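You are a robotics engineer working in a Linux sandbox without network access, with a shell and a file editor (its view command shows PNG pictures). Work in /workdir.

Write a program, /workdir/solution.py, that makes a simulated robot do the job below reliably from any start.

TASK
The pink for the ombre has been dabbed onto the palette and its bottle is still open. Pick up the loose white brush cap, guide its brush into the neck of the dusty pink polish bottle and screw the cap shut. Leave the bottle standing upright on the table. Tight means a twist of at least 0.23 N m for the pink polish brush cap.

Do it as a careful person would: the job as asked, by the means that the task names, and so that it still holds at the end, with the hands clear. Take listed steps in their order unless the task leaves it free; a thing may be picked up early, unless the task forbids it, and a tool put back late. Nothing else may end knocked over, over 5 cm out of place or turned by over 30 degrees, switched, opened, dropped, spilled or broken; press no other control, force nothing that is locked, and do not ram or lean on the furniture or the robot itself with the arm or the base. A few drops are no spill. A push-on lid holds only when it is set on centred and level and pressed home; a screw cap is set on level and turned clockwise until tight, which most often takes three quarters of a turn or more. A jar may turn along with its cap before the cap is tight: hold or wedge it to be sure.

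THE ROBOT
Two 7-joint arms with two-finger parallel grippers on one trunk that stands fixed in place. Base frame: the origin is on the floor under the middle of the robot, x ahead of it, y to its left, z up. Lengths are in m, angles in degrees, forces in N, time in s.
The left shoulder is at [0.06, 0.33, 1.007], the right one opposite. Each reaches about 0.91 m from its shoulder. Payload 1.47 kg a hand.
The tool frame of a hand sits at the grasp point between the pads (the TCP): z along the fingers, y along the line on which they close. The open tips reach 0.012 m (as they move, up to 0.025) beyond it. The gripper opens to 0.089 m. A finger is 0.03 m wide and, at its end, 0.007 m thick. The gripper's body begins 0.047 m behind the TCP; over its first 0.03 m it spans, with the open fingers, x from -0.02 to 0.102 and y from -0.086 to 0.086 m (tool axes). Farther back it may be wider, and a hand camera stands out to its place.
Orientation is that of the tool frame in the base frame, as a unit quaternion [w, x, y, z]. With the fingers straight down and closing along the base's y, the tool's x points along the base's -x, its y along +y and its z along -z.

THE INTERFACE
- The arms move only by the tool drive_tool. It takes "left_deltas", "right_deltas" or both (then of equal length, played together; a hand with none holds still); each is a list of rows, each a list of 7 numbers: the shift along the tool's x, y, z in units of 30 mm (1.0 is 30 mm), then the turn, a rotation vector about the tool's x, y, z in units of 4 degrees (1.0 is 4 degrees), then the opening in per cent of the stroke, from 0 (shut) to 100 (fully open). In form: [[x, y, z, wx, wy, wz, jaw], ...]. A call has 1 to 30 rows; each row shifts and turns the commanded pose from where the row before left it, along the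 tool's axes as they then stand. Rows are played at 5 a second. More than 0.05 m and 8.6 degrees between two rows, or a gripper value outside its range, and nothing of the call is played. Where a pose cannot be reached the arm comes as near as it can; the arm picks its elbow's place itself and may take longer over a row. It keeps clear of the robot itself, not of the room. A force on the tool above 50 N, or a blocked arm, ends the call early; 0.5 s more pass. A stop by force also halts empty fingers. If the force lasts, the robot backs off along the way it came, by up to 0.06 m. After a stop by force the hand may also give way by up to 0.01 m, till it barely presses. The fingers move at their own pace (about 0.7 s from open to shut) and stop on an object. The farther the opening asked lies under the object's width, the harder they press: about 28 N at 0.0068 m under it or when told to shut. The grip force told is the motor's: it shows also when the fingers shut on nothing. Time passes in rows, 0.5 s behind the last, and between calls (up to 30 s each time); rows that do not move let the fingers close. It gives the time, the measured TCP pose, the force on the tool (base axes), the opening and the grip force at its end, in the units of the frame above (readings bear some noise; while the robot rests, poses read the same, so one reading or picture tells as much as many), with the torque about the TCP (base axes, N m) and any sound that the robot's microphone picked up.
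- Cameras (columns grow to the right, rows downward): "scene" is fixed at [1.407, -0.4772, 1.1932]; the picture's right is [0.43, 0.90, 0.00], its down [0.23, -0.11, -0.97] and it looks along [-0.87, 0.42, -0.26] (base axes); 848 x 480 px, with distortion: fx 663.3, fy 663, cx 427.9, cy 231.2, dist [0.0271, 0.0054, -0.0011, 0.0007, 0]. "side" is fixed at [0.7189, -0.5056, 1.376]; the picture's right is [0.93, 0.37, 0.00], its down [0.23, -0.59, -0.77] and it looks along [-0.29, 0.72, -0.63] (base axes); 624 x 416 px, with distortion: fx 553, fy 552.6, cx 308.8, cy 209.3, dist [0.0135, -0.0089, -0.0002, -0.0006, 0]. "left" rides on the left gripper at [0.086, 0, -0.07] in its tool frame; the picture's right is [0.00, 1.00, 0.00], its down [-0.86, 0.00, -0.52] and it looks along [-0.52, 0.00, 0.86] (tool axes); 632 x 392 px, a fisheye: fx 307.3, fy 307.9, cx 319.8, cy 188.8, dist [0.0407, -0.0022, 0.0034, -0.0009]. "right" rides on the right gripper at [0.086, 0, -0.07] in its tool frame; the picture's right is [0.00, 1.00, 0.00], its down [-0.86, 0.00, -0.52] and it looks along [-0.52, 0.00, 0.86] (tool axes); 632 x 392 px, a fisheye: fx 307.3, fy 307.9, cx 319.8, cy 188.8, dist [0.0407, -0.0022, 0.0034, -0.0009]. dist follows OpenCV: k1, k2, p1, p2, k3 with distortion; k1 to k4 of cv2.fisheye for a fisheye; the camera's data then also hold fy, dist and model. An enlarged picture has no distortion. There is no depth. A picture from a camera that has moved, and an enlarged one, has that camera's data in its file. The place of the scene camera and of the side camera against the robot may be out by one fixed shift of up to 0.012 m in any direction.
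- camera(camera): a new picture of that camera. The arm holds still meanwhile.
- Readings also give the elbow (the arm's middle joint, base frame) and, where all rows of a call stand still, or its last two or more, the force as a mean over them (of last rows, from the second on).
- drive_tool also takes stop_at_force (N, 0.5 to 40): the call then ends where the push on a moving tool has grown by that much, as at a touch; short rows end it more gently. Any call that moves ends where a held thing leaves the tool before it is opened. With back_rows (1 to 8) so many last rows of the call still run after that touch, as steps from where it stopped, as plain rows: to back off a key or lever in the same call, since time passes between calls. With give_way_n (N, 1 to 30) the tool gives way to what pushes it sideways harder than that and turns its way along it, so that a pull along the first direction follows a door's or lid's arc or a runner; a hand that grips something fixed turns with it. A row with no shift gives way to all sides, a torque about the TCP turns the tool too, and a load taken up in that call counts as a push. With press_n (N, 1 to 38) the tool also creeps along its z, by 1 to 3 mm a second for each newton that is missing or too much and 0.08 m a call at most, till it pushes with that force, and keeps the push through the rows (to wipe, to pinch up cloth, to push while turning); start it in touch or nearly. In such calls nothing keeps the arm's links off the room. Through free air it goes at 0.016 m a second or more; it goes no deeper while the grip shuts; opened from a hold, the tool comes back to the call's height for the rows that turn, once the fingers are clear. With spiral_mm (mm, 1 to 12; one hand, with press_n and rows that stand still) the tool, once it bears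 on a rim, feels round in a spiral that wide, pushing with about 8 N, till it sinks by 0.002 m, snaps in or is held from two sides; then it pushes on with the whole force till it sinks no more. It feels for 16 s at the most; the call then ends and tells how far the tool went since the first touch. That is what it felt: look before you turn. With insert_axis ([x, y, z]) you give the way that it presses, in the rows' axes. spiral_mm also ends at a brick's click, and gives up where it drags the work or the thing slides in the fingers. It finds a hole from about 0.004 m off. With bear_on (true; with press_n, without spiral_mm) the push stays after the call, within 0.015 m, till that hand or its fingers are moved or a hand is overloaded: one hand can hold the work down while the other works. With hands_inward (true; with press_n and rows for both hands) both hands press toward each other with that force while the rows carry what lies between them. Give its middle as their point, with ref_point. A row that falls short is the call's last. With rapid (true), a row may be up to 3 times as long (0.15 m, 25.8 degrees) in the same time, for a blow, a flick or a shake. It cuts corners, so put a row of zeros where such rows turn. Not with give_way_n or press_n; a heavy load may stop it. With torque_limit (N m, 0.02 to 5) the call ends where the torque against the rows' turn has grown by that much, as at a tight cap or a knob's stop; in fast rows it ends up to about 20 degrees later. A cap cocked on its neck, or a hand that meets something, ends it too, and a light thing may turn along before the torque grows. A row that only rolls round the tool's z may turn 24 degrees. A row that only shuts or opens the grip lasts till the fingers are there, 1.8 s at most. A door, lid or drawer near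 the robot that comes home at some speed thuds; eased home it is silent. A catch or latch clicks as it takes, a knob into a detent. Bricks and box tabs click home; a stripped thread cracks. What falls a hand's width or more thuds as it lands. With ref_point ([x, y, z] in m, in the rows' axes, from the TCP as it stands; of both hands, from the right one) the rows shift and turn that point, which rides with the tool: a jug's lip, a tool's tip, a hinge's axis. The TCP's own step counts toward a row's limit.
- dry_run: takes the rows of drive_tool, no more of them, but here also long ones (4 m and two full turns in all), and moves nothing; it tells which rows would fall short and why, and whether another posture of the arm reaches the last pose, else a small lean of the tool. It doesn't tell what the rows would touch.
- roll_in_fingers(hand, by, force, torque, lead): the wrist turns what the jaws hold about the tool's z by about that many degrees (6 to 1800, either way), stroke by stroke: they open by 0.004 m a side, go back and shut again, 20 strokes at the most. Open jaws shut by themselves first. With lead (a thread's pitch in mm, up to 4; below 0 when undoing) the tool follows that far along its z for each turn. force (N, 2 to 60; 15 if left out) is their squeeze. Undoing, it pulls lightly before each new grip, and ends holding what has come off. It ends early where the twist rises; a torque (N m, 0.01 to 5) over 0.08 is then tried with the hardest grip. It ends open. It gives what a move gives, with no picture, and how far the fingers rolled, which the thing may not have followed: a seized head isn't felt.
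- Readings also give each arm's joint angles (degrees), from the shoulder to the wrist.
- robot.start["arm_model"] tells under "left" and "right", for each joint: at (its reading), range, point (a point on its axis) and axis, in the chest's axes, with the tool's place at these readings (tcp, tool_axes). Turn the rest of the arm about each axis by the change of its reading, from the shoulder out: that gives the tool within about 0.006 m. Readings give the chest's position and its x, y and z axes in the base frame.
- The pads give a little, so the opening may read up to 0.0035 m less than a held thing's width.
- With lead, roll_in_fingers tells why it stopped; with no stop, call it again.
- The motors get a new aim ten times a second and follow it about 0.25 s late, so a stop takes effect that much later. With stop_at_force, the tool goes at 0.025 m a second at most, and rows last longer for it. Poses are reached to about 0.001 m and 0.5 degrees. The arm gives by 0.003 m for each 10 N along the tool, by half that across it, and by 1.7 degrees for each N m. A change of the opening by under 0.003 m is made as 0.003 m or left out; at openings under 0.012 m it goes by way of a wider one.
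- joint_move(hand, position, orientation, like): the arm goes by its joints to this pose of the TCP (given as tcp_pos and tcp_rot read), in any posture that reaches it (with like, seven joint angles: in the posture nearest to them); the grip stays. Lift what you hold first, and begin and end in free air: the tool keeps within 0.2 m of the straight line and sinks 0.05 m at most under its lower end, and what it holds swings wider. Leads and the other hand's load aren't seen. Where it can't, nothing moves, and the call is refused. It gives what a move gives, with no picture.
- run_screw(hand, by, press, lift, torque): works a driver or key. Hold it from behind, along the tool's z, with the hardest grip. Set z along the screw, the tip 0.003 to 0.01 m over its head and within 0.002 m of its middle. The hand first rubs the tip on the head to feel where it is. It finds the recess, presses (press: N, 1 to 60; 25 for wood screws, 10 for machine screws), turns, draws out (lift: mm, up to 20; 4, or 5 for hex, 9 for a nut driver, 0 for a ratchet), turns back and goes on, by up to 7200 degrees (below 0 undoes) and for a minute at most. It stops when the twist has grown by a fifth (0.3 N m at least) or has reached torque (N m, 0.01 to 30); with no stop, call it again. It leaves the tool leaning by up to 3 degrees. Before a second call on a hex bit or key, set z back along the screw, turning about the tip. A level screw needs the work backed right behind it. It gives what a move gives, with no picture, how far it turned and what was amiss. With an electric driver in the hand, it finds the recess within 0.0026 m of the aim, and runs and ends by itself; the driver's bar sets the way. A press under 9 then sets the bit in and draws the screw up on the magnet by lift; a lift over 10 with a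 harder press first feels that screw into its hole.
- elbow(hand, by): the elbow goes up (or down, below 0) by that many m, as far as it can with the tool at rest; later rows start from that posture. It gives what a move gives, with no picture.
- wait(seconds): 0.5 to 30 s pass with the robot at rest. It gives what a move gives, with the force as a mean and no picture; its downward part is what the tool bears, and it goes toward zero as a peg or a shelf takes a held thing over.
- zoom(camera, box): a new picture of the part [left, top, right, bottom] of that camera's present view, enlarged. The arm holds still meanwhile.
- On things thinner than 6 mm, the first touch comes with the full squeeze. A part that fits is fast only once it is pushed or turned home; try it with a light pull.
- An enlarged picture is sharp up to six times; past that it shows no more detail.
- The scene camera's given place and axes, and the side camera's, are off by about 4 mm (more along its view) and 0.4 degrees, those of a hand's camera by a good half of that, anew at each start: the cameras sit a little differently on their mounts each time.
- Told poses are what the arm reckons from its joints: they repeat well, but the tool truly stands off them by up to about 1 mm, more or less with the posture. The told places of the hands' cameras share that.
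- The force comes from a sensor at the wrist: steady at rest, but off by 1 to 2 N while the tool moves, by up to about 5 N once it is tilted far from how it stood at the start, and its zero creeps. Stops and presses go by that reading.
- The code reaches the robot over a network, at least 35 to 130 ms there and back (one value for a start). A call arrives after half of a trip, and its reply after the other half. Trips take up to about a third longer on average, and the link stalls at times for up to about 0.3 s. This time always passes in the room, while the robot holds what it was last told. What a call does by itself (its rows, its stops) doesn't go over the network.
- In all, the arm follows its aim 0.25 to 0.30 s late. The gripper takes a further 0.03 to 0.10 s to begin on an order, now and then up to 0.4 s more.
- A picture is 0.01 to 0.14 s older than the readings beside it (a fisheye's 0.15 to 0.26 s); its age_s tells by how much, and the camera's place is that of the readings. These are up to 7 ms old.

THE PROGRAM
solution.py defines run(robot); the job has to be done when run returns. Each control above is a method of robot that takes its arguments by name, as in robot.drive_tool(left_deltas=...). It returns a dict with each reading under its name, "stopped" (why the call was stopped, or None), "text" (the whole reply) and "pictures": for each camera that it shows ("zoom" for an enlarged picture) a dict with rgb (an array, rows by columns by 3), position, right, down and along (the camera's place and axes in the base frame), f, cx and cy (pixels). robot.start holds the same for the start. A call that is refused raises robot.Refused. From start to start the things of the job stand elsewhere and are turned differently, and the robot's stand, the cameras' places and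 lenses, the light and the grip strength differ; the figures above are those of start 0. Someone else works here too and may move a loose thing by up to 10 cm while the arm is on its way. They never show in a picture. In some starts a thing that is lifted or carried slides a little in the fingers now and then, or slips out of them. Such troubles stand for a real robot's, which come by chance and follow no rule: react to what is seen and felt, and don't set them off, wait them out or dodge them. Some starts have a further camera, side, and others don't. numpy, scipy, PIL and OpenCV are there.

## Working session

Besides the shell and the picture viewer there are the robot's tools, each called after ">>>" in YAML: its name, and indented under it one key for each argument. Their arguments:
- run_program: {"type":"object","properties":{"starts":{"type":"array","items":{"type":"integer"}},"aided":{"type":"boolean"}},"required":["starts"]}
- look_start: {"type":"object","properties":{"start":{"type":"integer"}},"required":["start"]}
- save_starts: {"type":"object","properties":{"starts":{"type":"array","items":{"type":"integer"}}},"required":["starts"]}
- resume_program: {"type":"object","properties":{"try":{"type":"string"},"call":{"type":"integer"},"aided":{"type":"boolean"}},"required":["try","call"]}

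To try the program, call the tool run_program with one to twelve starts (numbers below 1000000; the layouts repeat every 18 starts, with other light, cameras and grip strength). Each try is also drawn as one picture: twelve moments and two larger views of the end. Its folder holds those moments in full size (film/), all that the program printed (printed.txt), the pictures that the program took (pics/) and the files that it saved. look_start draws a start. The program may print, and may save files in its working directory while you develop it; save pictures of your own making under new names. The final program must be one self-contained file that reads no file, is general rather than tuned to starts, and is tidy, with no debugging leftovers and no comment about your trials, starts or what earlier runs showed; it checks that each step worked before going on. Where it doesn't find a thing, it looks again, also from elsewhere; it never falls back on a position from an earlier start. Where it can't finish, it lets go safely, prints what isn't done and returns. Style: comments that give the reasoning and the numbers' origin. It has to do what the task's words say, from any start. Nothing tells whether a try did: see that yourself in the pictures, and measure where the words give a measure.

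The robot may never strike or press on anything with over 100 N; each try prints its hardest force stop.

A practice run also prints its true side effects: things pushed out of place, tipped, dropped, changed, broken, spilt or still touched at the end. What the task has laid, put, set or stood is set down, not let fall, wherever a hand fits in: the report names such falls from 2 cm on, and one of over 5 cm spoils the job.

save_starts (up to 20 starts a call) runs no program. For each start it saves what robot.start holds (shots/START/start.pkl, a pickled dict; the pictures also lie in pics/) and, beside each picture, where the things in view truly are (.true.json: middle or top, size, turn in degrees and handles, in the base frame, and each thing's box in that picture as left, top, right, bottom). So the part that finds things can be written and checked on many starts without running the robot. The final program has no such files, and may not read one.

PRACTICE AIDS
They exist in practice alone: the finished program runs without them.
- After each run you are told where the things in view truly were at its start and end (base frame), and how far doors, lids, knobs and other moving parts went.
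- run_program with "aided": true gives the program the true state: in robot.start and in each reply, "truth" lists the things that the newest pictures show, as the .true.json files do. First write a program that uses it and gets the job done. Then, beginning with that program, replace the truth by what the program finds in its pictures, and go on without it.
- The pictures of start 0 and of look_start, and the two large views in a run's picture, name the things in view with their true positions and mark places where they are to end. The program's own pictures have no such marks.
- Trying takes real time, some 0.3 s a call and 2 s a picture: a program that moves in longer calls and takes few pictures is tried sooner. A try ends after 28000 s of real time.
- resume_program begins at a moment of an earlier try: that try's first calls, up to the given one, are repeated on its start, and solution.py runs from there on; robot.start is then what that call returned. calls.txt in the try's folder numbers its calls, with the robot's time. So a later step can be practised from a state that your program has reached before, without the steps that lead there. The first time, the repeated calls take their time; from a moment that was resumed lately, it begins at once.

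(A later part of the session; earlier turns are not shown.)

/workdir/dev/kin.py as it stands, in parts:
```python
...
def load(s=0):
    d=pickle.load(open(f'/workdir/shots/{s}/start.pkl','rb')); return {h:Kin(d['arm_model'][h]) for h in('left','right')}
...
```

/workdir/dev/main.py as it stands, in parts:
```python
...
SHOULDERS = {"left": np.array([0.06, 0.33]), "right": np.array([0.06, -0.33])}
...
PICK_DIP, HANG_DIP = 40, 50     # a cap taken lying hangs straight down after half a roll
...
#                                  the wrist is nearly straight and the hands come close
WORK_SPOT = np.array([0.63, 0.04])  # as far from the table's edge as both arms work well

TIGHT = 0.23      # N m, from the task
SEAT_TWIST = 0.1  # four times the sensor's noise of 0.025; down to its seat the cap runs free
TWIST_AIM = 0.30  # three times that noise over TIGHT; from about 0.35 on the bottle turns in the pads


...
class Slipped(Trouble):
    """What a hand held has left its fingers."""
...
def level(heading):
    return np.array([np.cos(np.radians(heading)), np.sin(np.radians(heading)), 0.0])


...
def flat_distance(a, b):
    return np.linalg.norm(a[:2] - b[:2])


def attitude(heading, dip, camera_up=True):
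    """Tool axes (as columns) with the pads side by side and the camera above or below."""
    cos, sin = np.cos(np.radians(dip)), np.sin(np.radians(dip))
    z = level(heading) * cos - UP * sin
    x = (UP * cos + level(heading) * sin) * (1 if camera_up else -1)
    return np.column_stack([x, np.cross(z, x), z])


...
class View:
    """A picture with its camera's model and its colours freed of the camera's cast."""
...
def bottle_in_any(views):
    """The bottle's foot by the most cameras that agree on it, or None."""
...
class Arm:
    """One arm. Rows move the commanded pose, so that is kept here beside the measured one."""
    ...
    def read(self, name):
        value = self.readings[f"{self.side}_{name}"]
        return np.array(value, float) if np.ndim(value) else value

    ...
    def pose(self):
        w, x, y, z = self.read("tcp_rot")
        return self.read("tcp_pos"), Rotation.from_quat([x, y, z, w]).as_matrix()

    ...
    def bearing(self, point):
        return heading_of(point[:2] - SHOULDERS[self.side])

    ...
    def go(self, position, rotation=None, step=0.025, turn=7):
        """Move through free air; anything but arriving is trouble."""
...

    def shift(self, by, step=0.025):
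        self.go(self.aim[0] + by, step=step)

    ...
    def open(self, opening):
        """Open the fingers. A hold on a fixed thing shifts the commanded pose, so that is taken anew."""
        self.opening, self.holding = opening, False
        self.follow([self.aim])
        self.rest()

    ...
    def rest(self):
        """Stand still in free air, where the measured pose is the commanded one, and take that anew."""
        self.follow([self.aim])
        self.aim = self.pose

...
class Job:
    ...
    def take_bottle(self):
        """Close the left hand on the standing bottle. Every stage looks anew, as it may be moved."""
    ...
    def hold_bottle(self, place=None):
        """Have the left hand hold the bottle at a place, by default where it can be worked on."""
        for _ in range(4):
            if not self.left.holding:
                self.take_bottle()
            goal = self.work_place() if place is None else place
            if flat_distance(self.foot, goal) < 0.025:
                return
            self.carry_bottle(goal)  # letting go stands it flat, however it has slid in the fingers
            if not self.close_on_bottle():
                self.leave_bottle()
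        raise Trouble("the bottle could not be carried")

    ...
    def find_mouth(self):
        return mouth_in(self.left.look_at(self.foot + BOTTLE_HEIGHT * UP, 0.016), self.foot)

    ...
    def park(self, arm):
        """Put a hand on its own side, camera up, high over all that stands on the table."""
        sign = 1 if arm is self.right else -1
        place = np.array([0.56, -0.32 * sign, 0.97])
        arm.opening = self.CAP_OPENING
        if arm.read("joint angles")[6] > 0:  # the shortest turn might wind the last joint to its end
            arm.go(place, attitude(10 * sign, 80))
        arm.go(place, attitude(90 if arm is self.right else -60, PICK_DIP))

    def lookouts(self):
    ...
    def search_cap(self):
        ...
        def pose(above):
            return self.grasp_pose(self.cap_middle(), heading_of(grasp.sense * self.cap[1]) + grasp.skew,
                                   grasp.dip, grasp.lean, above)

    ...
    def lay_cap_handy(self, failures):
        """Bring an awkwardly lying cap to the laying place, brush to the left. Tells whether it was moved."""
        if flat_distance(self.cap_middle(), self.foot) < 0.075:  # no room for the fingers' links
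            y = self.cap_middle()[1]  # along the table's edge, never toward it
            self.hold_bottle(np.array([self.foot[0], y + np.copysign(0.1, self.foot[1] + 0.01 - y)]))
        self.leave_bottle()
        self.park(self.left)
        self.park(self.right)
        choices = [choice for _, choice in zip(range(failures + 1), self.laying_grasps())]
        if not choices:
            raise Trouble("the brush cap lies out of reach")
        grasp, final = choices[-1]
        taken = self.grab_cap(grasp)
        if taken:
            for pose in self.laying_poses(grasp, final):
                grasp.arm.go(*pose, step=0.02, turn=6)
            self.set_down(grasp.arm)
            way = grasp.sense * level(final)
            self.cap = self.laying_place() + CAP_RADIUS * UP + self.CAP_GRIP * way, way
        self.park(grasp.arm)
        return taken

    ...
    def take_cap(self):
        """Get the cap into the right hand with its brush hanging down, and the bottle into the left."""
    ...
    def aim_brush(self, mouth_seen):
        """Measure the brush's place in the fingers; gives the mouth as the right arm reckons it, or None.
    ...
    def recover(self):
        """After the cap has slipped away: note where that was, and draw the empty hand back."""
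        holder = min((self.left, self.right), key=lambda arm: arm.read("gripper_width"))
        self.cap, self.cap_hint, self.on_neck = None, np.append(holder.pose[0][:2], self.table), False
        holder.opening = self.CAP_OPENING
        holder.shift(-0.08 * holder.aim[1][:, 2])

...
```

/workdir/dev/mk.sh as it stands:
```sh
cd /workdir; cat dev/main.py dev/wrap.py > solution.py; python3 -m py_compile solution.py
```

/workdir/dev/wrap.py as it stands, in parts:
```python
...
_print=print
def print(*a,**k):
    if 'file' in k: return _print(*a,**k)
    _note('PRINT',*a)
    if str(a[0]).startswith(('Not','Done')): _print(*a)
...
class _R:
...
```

```bash
cd /workdir; grep -v "would fall short\|zoom\|lying_cap_in -> None" runs/038_start123/dev.log | cut -c1-175 | sed -n '/> recover/,/> insert_brush/p' | grep -v "^< park\|^> park\|see_bottle\|hanging_grasp\|close_on_bottle\|straddle" | head -120
```

```text
> recover
  #26 t=38.1 right n=4 p=[0.6431, -0.2292, 0.8988] F=[0.1, 0.1, 0.7] w=0.0359 g=0.1 q=[ 144  -35 -141   98   26   58   16]
< recover None foot [ 0.5297 -0.0245  0.7604]
> put_cap_on
> hold_bottle
< hold_bottle None foot [ 0.5297 -0.0245  0.7604]
> find_mouth
mouth_in -> [ 0.5293 -0.0224  0.8154]
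< find_mouth [ 0.5293 -0.0224  0.8154] foot [ 0.5297 -0.0245  0.7604]
> take_cap
> search_cap
  #28 t=41.8 right n=9 p=[0.5606, -0.3206, 0.9695] F=[-0.6, 0.2, -0.2] w=0.0359 g=0.1 q=[ 137    1 -137  121    4   51  -12]
  #29 t=45.0 right n=13 p=[0.561, -0.3204, 0.9704] F=[0.5, 0.4, 1.1] w=0.0359 g=0.1 q=[ 131  -18 -146  106   39   77 -121]
lying_cap_in -> (array([ 0.7562, -0.0148,  0.7722]), array([ 0.8911, -0.4538, -0.    ]))
< search_cap (array([ 0.7562, -0.0148,  0.7722]), array([ 0.8911, -0.4538, -0.    ])) foot [ 0.5297 -0.0245  0.7604]
> lay_cap_handy 0
> leave_bottle
  #31 t=46.1 left n=1 p=[0.5251, -0.0134, 0.7873] F=[0.1, -0.1, -0.9] w=0.0596 g=0.0 q=[  46   32  -20  127  129   56 -152]
  #32 t=46.8 left n=1 p=[0.5251, -0.0134, 0.7873] F=[0.3, -0.1, -0.8] w=0.0596 g=0.2 q=[  46   32  -20  127  129   56 -152]
  #33 t=48.6 left n=6 p=[0.505, 0.0325, 0.807] F=[0.2, -0.2, -0.5] w=0.0596 g=0.0 q=[  43   24  -23  135  124   58 -153]
  #34 t=50.8 left n=8 p=[0.4618, 0.1344, 0.9462] F=[0.5, -0.3, -0.9] w=0.0596 g=0.1 q=[  37  -14  -29  151   92   45 -134]
< leave_bottle None foot [ 0.5297 -0.0245  0.7604]
  #35 t=53.3 left n=9 p=[0.56, 0.3204, 0.9695] F=[0.2, -0.2, -0.2] w=0.0357 g=0.1 q=[  23    0  -39  128   62   57 -114]
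  #36 t=54.0 right n=1 p=[0.5607, -0.3207, 0.97] F=[0.0, 0.3, 0.9] w=0.0359 g=0.1 q=[ 131  -18 -146  107   39   77 -121]
  #36 dry_run 'every row is in reach'
> grab_cap ('left', np.float64(-26.986298537838383), 70, 1, np.float64(0.0), np.float64(-0.0))
  #37 t=58.1 left n=15 p=[0.705, 0.012, 0.8801] F=[0.5, 0.4, 0.0] w=0.0357 g=0.2 q=[ 53  47 -38  79  37  45 -21]
lying_cap_in -> (array([ 0.7615, -0.0227,  0.7722]), array([ 0.8978, -0.4404,  0.    ]))
  #39 t=59.4 left n=3 p=[0.7098, 0.0026, 0.8311] F=[0.1, 0.1, 0.2] w=0.0357 g=0.1 q=[ 51  52 -34  77  39  41 -20]
lying_cap_in -> (array([ 0.76  , -0.0243,  0.7722]), array([ 0.896 , -0.4441,  0.    ]))
  #41 t=60.3 left n=1 p=[0.7081, 0.0019, 0.8212] F=[0.3, -0.2, -0.1] w=0.0357 g=0.1 q=[ 51  53 -34  78  39  40 -21]
  #42 t=62.6 left n=8 p=[0.7078, 0.0011, 0.7909] F=[0.2, -0.4, -0.3] w=0.0357 g=0.1 q=[ 50  56 -32  78  40  37 -22]
  #43 t=63.7 left n=1 p=[0.7077, 0.0008, 0.7908] F=[0.2, -0.4, -0.2] w=0.0235 g=27.5 q=[ 50  56 -32  78  40  37 -22]
  #44 t=64.7 left n=2 p=[0.7077, 0.0008, 0.7908] F=[0.3, -0.4, -0.3] w=0.0235 g=27.6 q=[ 50  56 -32  78  40  37 -22]
< grab_cap True foot [ 0.5297 -0.0245  0.7604]
  #45 t=66.2 left n=4 p=[0.7075, 0.0014, 0.8608] F=[0.5, -0.2, -0.3] w=0.0235 g=27.7 q=[ 52  50 -36  77  38  44 -20]
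  #46 t=67.7 left n=5 p=[0.6753, -0.0867, 0.8611] F=[0.6, -0.3, -0.2] w=0.0235 g=27.8 q=[ 58  54 -36  70  35  46  -9]
  #47 t=69.3 left n=5 p=[0.6427, -0.173, 0.8607] F=[0.2, -0.2, -0.4] w=0.0235 g=27.9 q=[ 61  61 -38  56  34  52   2]
> set_down left
  #48 t=73.3 left n=21 p=[0.6425, -0.1734, 0.7898] F=[0.5, -0.3, -0.3] w=0.0 g=22.4 q=[ 60  67 -35  58  35  45   1] stopped in row 19 (left hand): the held thing left the tool
< set_down TROUBLE the left hand lost what it held
< lay_cap_handy TROUBLE the left hand lost what it held
< take_cap TROUBLE the left hand lost what it held
< put_cap_on TROUBLE the left hand lost what it held
> recover
  #49 t=74.8 left n=4 p=[0.6184, -0.1608, 0.8656] F=[0.2, -0.3, -0.2] w=0.0359 g=0.0 q=[ 66  54 -37  69  32  47   0]
< recover None foot [ 0.5297 -0.0245  0.7604]
> put_cap_on
> hold_bottle
> take_bottle
  #50 t=75.6 right n=1 p=[0.5607, -0.3206, 0.97] F=[0.2, 0.1, 0.7] w=0.0359 g=0.0 q=[ 131  -18 -146  107   39   77 -121]
  #51 t=78.4 left n=11 p=[0.4893, 0.0687, 0.918] F=[-0.1, -0.5, -0.8] w=0.0601 g=0.1 q=[  26    0   -8  143  107   46 -140]
  #53 t=79.8 left n=4 p=[0.5173, 0.0044, 0.852] F=[0.1, -0.3, -0.5] w=0.0601 g=0.0 q=[  30   18   -5  132  120   46 -150]
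  #55 t=80.8 left n=1 p=[0.5245, -0.0121, 0.8474] F=[0.2, -0.3, -0.9] w=0.0601 g=0.1 q=[  30   20   -4  128  122   45 -150]
  #56 t=85.1 left n=22 p=[0.5252, -0.0112, 0.7826] F=[0.0, -0.1, 0.0] w=0.0601 g=0.1 q=[  30   30   -4  126  127   50 -158] stopped in row 19 (left hand): the force on the too
  #57 t=85.9 left n=1 p=[0.5243, -0.0122, 0.7869] F=[0.1, -0.2, -0.9] w=0.0601 g=0.0 q=[  30   30   -4  126  127   50 -157]
  #59 t=86.7 left n=1 p=[0.524, -0.0131, 0.7868] F=[0.3, -0.2, -0.8] w=0.0601 g=0.1 q=[  30   30   -4  126  127   50 -157]
  #60 t=88.4 left n=1 p=[0.5245, -0.0124, 0.7865] F=[0.3, -0.5, -0.7] w=0.0332 g=27.6 q=[  30   30   -4  126  128   50 -158]
  #61 t=89.3 left n=2 p=[0.5245, -0.0124, 0.7865] F=[0.4, -0.4, -0.7] w=0.0332 g=27.4 q=[  30   30   -4  126  128   50 -158]
< take_bottle None foot [ 0.5293 -0.0235  0.7602]
< hold_bottle None foot [ 0.5293 -0.0235  0.7602]
> take_cap
> search_cap
  #62 t=90.1 right n=1 p=[0.5607, -0.3207, 0.97] F=[0.1, 0.4, 0.9] w=0.0359 g=0.0 q=[ 131  -18 -146  107   39   77 -121]
  #81 t=93.4 right n=6 p=[0.5299, -0.1844, 0.9304] F=[0.4, 0.6, 0.7] w=0.0359 g=0.1 q=[ 136  -12 -136  123   50   60 -121]
lying_cap_in -> (array([ 0.8685, -0.2359,  0.772 ]), array([ 0.99  , -0.1409, -0.    ]))
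< search_cap (array([ 0.8685, -0.2359,  0.772 ]), array([ 0.99  , -0.1409, -0.    ])) foot [ 0.5293 -0.0235  0.7602]
> lay_cap_handy 0
> leave_bottle
  #85 t=94.9 left n=1 p=[0.524, -0.0132, 0.7865] F=[0.3, -0.4, -0.6] w=0.0596 g=0.0 q=[  30   30   -4  126  128   50 -158]
  #86 t=95.7 left n=1 p=[0.524, -0.0132, 0.7865] F=[0.2, -0.7, -0.7] w=0.0596 g=0.1 q=[  30   30   -4  126  128   50 -158]
  #87 t=97.4 left n=6 p=[0.5045, 0.0339, 0.8072] F=[0.4, -0.9, -0.4] w=0.0596 g=0.1 q=[  27   22   -6  135  123   52 -157]
  #88 t=99.6 left n=8 p=[0.4623, 0.1361, 0.947] F=[0.5, -0.5, 0.0] w=0.0596 g=0.1 q=[  20  -12  -12  151   93   50 -133]
< leave_bottle None foot [ 0.5293 -0.0235  0.7602]
  #89 t=101.9 left n=9 p=[0.5607, 0.3211, 0.9692] F=[0.5, -0.4, -0.5] w=0.0359 g=0.0 q=[   7    0  -23  127   62   58 -114]
  #90 t=103.7 right n=6 p=[0.5603, -0.3208, 0.9701] F=[0.4, 0.7, 0.7] w=0.0359 g=0.2 q=[ 130  -19 -145  107   39   77 -120]
  #90 dry_run 'every row is in reach'
> grab_cap ('right', np.float64(-8.097820751818592), 70, 1, np.float64(0.0), np.float64(-0.0))
  #91 t=107.5 right n=15 p=[0.8125, -0.2287, 0.8817] F=[-0.7, 0.4, 0.1] w=0.0359 g=0.0 q=[ 175  -54 -156   61  -32   52   32]
lying_cap_in -> (array([ 0.8698, -0.2347,  0.772 ]), array([ 0.9901, -0.1404,  0.    ]))
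  #93 t=108.9 right n=3 p=[0.8137, -0.2278, 0.8325] F=[-0.5, 0.1, 0.0] w=0.0359 g=0.1 q=[ 170  -60 -146   62  -44   50   38]
lying_cap_in -> (array([ 0.8705, -0.2376,  0.772 ]), array([ 0.9896, -0.1435,  0.    ]))
  #95 t=109.8 right n=1 p=[0.8143, -0.2304, 0.8224] F=[-0.5, 0.1, 0.1] w=0.0359 g=0.1 q=[ 170  -60 -147   62  -45   49   38]
  #96 t=112.2 right n=8 p=[0.8138, -0.229, 0.7957] F=[-0.4, 1.3, 0.9] w=0.0357 g=0.0 q=[ 167  -66 -139   61  -55   50   42] stopped in row 8 (right hand): the force on the too
  #97 t=113.1 right n=1 p=[0.8139, -0.2292, 0.7958] F=[-1.2, 2.4, 0.7] w=0.0357 g=0.0 q=[ 167  -66 -139   61  -55   50   42]
  #98 t=113.9 right n=1 p=[0.8139, -0.2292, 0.7958] F=[-1.0, 2.4, 0.7] w=0.0357 g=0.1 q=[ 167  -66 -139   61  -55   50   42]
  #99 t=115.2 right n=4 p=[0.8134, -0.2306, 0.8956] F=[0.0, 0.1, -0.2] w=0.0359 g=0.1 q=[ 166  -59 -134   58  -52   60   38]
< grab_cap False foot [ 0.5293 -0.0235  0.7602]
  #100 t=118.2 right n=12 p=[0.5595, -0.3197, 0.9692] F=[0.0, 0.4, 0.4] w=0.0359 g=0.0 q=[ 91 -20 -84 120 -24  54   8]
  #101 t=121.3 right n=13 p=[0.5595, -0.3213, 0.9701] F=[0.7, 0.7, 1.2] w=0.0359 g=0.0 q=[ 97 -74 -85 108 -26  71 -73]
< lay_cap_handy False foot [ 0.5293 -0.0235  0.7602]
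> lay_cap_handy 0
> leave_bottle
< leave_bottle None foot [ 0.5293 -0.0235  0.7602]
  #102 t=122.1 left n=1 p=[0.5607, 0.3208, 0.9695] F=[0.5, 0.0, -0.2] w=0.0359 g=0.0 q=[   7    0  -23  127   62   58 -114]
  #103 t=122.8 right n=1 p=[0.5595, -0.3211, 0.9698] F=[0.7, 0.4, 1.0] w=0.0359 g=0.0 q=[ 97 -74 -85 108 -26  71 -73]
  #103 dry_run 'every row is in reach'
> grab_cap ('right', np.float64(-8.25071138670691), 70, 1, np.float64(0.0), np.float64(-0.0))
  #104 t=127.3 right n=15 p=[0.813, -0.2316, 0.8809] F=[-0.9, -0.3, -0.2] w=0.0359 g=0.0 q=[ 168  -58 -140   59  -47   57   37]
lying_cap_in -> (array([ 0.8714, -0.2378,  0.772 ]), array([ 0.989 , -0.1482,  0.    ]))
  #106 t=129.3 right n=3 p=[0.8141, -0.2308, 0.8296] F=[-0.3, 0.0, -0.2] w=0.0359 g=0.0 q=[ 167  -63 -138   60  -52   54   40]
lying_cap_in -> (array([ 0.8713, -0.2379,  0.772 ]), array([ 0.9895, -0.1446,  0.    ]))
  #108 t=130.2 right n=1 p=[0.8128, -0.231, 0.8202] F=[0.2, 0.2, 0.5] w=0.0359 g=0.0 q=[ 167  -63 -139   61  -53   53   41]
  #109 t=132.4 right n=8 p=[0.8129, -0.2299, 0.7959] F=[-0.6, 1.8, 0.3] w=0.0357 g=0.1 q=[ 167  -66 -139   60  -55   51   42] stopped in row 8 (right hand): the force on the t
  #110 t=133.2 right n=1 p=[0.8133, -0.2303, 0.7965] F=[-0.7, 2.0, 0.4] w=0.0357 g=0.0 q=[ 167  -66 -139   60  -55   51   42]
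  #111 t=133.9 right n=1 p=[0.8134, -0.2303, 0.7965] F=[-0.7, 1.9, 0.5] w=0.0357 g=0.0 q=[ 167  -66 -139   60  -55   51   42]
  #112 t=135.3 right n=4 p=[0.8126, -0.2317, 0.8954] F=[-0.2, -0.1, -0.9] w=0.0359 g=0.1 q=[ 166  -59 -134   57  -51   61   38]
< grab_cap False foot [ 0.5293 -0.0235  0.7602]
  #113 t=138.5 right n=12 p=[0.5603, -0.3219, 0.9687] F=[-0.2, 0.4, 0.3] w=0.0359 g=0.0 q=[ 90 -19 -84 120 -23  53   7]
  #114 t=141.6 right n=13 p=[0.5603, -0.3216, 0.9692] F=[0.7, 0.4, 0.8] w=0.0359 g=0.1 q=[ 97 -74 -85 108 -26  71 -74]
< lay_cap_handy False foot [ 0.5293 -0.0235  0.7602]
> lay_cap_handy 1
> leave_bottle
< leave_bottle None foot [ 0.5293 -0.0235  0.7602]
  #115 t=142.4 left n=1 p=[0.5607, 0.321, 0.9695] F=[0.1, -0.4, -0.6] w=0.0359 g=0.0 q=[   7    0  -23  127   62   58 -114]
  #116 t=143.2 right n=1 p=[0.5599, -0.3222, 0.9691] F=[0.6, 0.5, 0.7] w=0.0359 g=0.0 q=[ 97 -74 -85 108 -26  71 -74]
  #116 dry_run 'every row is in reach'
  #116 dry_run 'every row is in reach'
> grab_cap ('right', np.float64(-8.315561221176706), 55, 1, np.float64(0.0), np.float64(-0.0))
  #117 t=147.0 right n=15 p=[0.8116, -0.2305, 0.8813] F=[-0.7, -0.9, -1.1] w=0.0359 g=0.1 q=[ 170  -46 -154   80  -54   30   52]
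```

```bash
cd /workdir; python3 - <<'E'
import pickle,glob,numpy as np
for p in sorted(glob.glob('shots/*/start.pkl'),key=lambda p:int(p.split('/')[1])):
    d=pickle.load(open(p,'rb')); s=int(p.split('/')[1])
    if s>=100 or s<18: print(s,s%18,np.round(d['left_joint angles']).astype(int),np.round(d['right_joint angles']).astype(int),np.round(d['left_tcp_pos'],2),np.round(d['right_tcp_pos'],2),np.round(d['left_elbow'],2))
E
```

```text
0 0 [  38  -17  -15  127   -5   69 -154] [  82  -27  -49  122  -21   77 -139] [0.42 0.19 1.01] [ 0.43 -0.18  1.03] [0.04 0.36 1.3 ]
1 1 [  39  -13  -14  125   -3   68 -153] [  53  -10  -24  122   -4   67 -150] [0.43 0.16 1.  ] [ 0.44 -0.14  0.99] [0.05 0.35 1.3 ]
2 2 [  72  -26  -41  116  -17   85 -144] [  65  -30  -36  121  -17   84 -146] [0.42 0.2  1.08] [ 0.41 -0.22  1.07] [0.06 0.43 1.29]
3 3 [  39  -14  -14  125   -4   68 -153] [  40   -7  -11  117   -2   70 -150] [0.43 0.17 1.  ] [ 0.45 -0.12  1.01] [0.05 0.35 1.3 ]
4 4 [  40  -14  -14  120   -3   74 -153] [  80  -33  -46  120  -23   84 -139] [0.43 0.16 1.04] [ 0.41 -0.21  1.06] [0.05 0.35 1.3 ]
5 5 [  39  -15  -14  122   -4   73 -153] [  83  -16  -50  114  -13   78 -142] [0.43 0.17 1.03] [ 0.44 -0.14  1.05] [0.05 0.36 1.3 ]
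6 6 [  45  -30  -23  120  -11   88 -155] [  46  -14   -8  114   -2   80 -141] [0.39 0.25 1.1 ] [ 0.38 -0.08  1.07] [-0.    0.42  1.28]
7 7 [  34  -14  -23  124   -6   69 -166] [   6    6   24  102   -2   73 -150] [0.46 0.27 1.01] [ 0.5  -0.09  1.02] [0.05 0.36 1.3 ]
8 8 [  62  -29  -24  122  -11   85 -139] [  78  -35  -45  121  -24   86 -139] [0.36 0.16 1.09] [ 0.41 -0.22  1.07] [0.03 0.43 1.29]
9 9 [  40  -12   -1  113    0   79 -141] [  88  -35  -60  124  -31   77 -140] [0.39 0.07 1.07] [ 0.45 -0.24  1.  ] [0.05 0.34 1.3 ]
10 10 [  22   -1    4  107    0   73 -154] [  78  -33  -58  125  -28   76 -148] [0.49 0.12 1.03] [ 0.45 -0.28  1.  ] [0.1  0.31 1.3 ]
11 11 [  60  -33  -33  119  -17   89 -148] [  83  -22  -52  125  -18   71 -140] [0.39 0.25 1.1 ] [ 0.43 -0.16  1.  ] [0.02 0.45 1.28]
12 12 [  70  -34  -39  118  -20   90 -144] [  30    1    4  105    0   75 -146] [0.4  0.23 1.1 ] [ 0.46 -0.06  1.04] [0.05 0.46 1.27]
13 13 [  85  -35  -48  118  -26   87 -136] [  22   -1    4  109    0   72 -153] [0.41 0.21 1.07] [ 0.48 -0.12  1.02] [0.09 0.47 1.27]
14 14 [  38  -19  -16  125   -5   74 -155] [  80  -33  -46  121  -23   84 -139] [0.42 0.2  1.03] [ 0.41 -0.21  1.06] [0.03 0.37 1.3 ]
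15 15 [  27   -6    2  119    0   67 -151] [  59  -26  -21  120   -9   84 -140] [0.45 0.12 0.99] [ 0.36 -0.15  1.09] [0.08 0.32 1.3 ]
16 16 [  38  -10  -18  123   -3   67 -158] [  69  -22  -56  117  -18   76 -160] [0.46 0.19 0.99] [ 0.48 -0.3   1.03] [0.07 0.34 1.3 ]
17 17 [  50  -14  -22  116   -5   77 -150] [  65  -27  -38  126  -17   76 -146] [0.44 0.15 1.06] [ 0.41 -0.21  1.03] [0.06 0.36 1.3 ]
120 12 [-58 -35  46 129  25  78 157] [   4   10   25   94   -4   77 -150] [0.42 0.33 1.02] [ 0.53 -0.09  1.04] [0.02 0.19 1.27]
200 2 [  44  -21   -9  118   -3   83 -144] [  92  -37  -52  117  -28   88 -133] [0.37 0.13 1.09] [ 0.42 -0.19  1.07] [0.02 0.38 1.3 ]
201 3 [  67  -19  -44  113  -13   81 -154] [  42   -8  -13  119   -2   68 -150] [0.46 0.23 1.07] [ 0.45 -0.12  1.  ] [0.07 0.4  1.3 ]
202 4 [  39  -18  -15  123   -5   74 -154] [  81  -30  -47  118  -22   84 -139] [0.42 0.19 1.04] [ 0.42 -0.19  1.07] [0.04 0.37 1.3 ]
203 5 [  38  -20  -15  120   -5   79 -155] [  83  -22  -51  121  -18   74 -140] [0.42 0.2  1.06] [ 0.43 -0.16  1.02] [0.03 0.37 1.3 ]
204 6 [  58  -31  -22  121  -11   88 -140] [  27   -2    5  110    0   72 -148] [0.35 0.17 1.1 ] [ 0.46 -0.08  1.02] [0.02 0.43 1.28]
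205 7 [  69  -28  -54  123  -23   76 -155] [  35  -11    4  111    1   80 -141] [0.46 0.3  1.02] [ 0.39 -0.06  1.08] [0.06 0.45 1.28]
206 8 [  42  -11  -14  114   -3   76 -152] [ -72   24   90  108  -25   73 -154] [0.44 0.14 1.05] [ 0.54 -0.27  1.  ] [0.06 0.34 1.3 ]
207 9 [  40  -10  -13  121   -2   69 -152] [  80  -31  -48  124  -23   78 -139] [0.44 0.14 1.01] [ 0.42 -0.2   1.03] [0.07 0.34 1.3 ]
208 10 [  51  -15  -23  114   -6   79 -150] [  63  -38  -35  123  -21   90 -146] [0.43 0.16 1.07] [ 0.38 -0.26  1.09] [0.06 0.36 1.3 ]
209 11 [  69  -29  -54  123  -24   76 -155] [  26   -4    4  111    0   73 -149] [0.46 0.3  1.02] [ 0.45 -0.1   1.03] [0.06 0.45 1.28]
210 12 [  84  -42  -45  117  -28   94 -135] [  44  -14   -5  113   -1   81 -141] [0.4  0.23 1.1 ] [ 0.38 -0.08  1.08] [0.08 0.5  1.25]
211 13 [  82  -50  -43  122  -32   98 -134] [  35   -7   -6  118   -1   68 -151] [0.38 0.27 1.09] [ 0.45 -0.12  1.  ] [0.07 0.53 1.23]
212 14 [  37  -24  -16  123   -6   80 -157] [  79  -34  -48  126  -24   80 -138] [0.41 0.22 1.07] [ 0.41 -0.21  1.03] [0.01 0.38 1.3 ]
213 15 [  39  -18  -15  122   -5   75 -154] [  82  -25  -50  122  -20   76 -140] [0.42 0.19 1.04] [ 0.43 -0.17  1.03] [0.04 0.37 1.3 ]
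214 16 [  38  -14   -1  110    0   84 -143] [  93  -42  -55  115  -33   92 -135] [0.38 0.09 1.1 ] [ 0.44 -0.24  1.07] [0.04 0.34 1.3 ]
215 17 [  51  -18  -13  115   -4   83 -141] [  66  -20  -37  120  -12   77 -146] [0.38 0.11 1.09] [ 0.43 -0.18  1.05] [0.04 0.37 1.3 ]
216 0 [  63  -26  -42  114  -17   86 -154] [  83  -24  -50  120  -19   76 -140] [0.44 0.26 1.09] [ 0.43 -0.17  1.03] [0.05 0.43 1.29]
217 1 [  92  -28  -68  119  -27   74 -145] [  59  -26  -21  120   -9   85 -139] [0.48 0.23 1.  ] [ 0.36 -0.15  1.09] [0.11 0.45 1.28]
218 2 [  50  -14  -22  116   -5   77 -150] [  88  -42  -50  121  -30   89 -133] [0.44 0.16 1.05] [ 0.41 -0.22  1.06] [0.06 0.36 1.3 ]
```

```bash
cd /workdir; cp dev/main.py dev/main_038.py; python3 - <<'E'
p='dev/main.py'; s=open(p).read()
def rep(a,b):
    global s
    assert s.count(a)==1,(a,s.count(a)); s=s.replace(a,b)
rep('''    def shift(self, by, step=0.025):
''','''    def travel(self, position, rotation, posture):
        """Move by the joints into a posture. The way is not straight, so this is for high up only."""
        x, y, z, w = map(float, Rotation.from_matrix(rotation).as_quat())
        with suppress(self.robot.Refused):  # the straight way is then tried
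            self.readings.update(self.robot.joint_move(hand=self.side, position=[*map(float, position)],
                                                       orientation=[w, x, y, z], like=posture))
            self.rest()
        self.go(position, rotation)

    def shift(self, by, step=0.025):
''')
rep('''        sign = 1 if arm is self.right else -1
        place = np.array([0.56, -0.32 * sign, 0.97])
        arm.opening = self.CAP_OPENING
        if arm.read("joint angles")[6] > 0:  # the shortest turn might wind the last joint to its end
            arm.go(place, attitude(10 * sign, 80))
        arm.go(place, attitude(90 if arm is self.right else -60, PICK_DIP))
''','''        place, heading, posture = PARKING[arm.side]
        arm.opening = self.CAP_OPENING
        at = arm.aim[0]
        if at[2] < place[2] - 0.03:  # up, and toward the shoulder, where the arm is sure to reach
            back = np.clip(flat_distance(at, SHOULDERS[arm.side]) - 0.55, 0, 0.1)
            arm.go(np.append(at[:2], place[2]) - back * level(arm.bearing(at)))
        arm.travel(place, attitude(heading, PICK_DIP), posture)
''')
rep('''WORK_SPOT = np.array([0.63, 0.04])  # as far from the table's edge as both arms work well
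''','''WORK_SPOT = np.array([0.63, 0.04])  # as far from the table's edge as both arms work well
# Place, heading and joint angles of an idle hand. From these postures no move of the job winds a
# joint to its end, not even the right hand's half roll; an arm may begin in any other.
PARKING = {"left": (np.array([0.56, 0.32, 0.97]), -60, [25, 0, -41, 128, 62, 57, -114]),
           "right": (np.array([0.56, -0.32, 0.97]), 90, [27, 25, -55, 104, 62, 97, -134])}
''')
rep('''        self.take_bottle()
        home = self.foot
''','''        self.park(self.left)
        self.take_bottle()
        home = self.foot
''')
open(p,'w').write(s)
E
cat > dev/t2.py <<'E'

LIGHT=True
def _shut(self,width):
    self.opening = width-0.003 if (LIGHT and width<0.03) else 0.0
    self.follow([self.aim]); self.follow([self.aim]*2)
    self.holding = abs(self.read("gripper_width")-width)<0.0045 and self.read("grasp_force")>8
    return self.holding
Arm.shut=_shut
_follow=Arm.follow
def follow(self,poses,**o):
    r=_follow(self,poses,**o)
    if self.holding and self.read("grasp_force")<5:
        self.holding=False; raise Slipped('lost')
    if r and 'held thing left' in r:
        self.holding=False; raise Slipped('lost(msg)')
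    return r
Arm.follow=follow
def run(robot):
    r=_R(robot); job=Job(r)
    job.foot = bottle_in_any([View(picture) for picture in robot.start["pictures"].values()])
    job.park(job.left); job.take_bottle()
    for k in range(4):
        try:
            job.hold_bottle(); job.take_cap()
            _print('grip',job.right.read("grasp_force"),job.right.read("gripper_width"))
            m=job.aim_brush(job.find_mouth())
            _print('aimed',m); break
        except Slipped as e:
            h=min((job.left,job.right),key=lambda a:a.read("gripper_width")); p=h.pose[0]
            job.recover(); job.cap=job.search_cap(); c=job.cap[0]-0.05*job.cap[1]
            _print('slip',e,p,'->',(c-p)[:2],round(np.linalg.norm((c-p)[:2]),3))
E
cat dev/main.py dev/wrap.py dev/t2.py > solution.py
```

```text
(no output)
```

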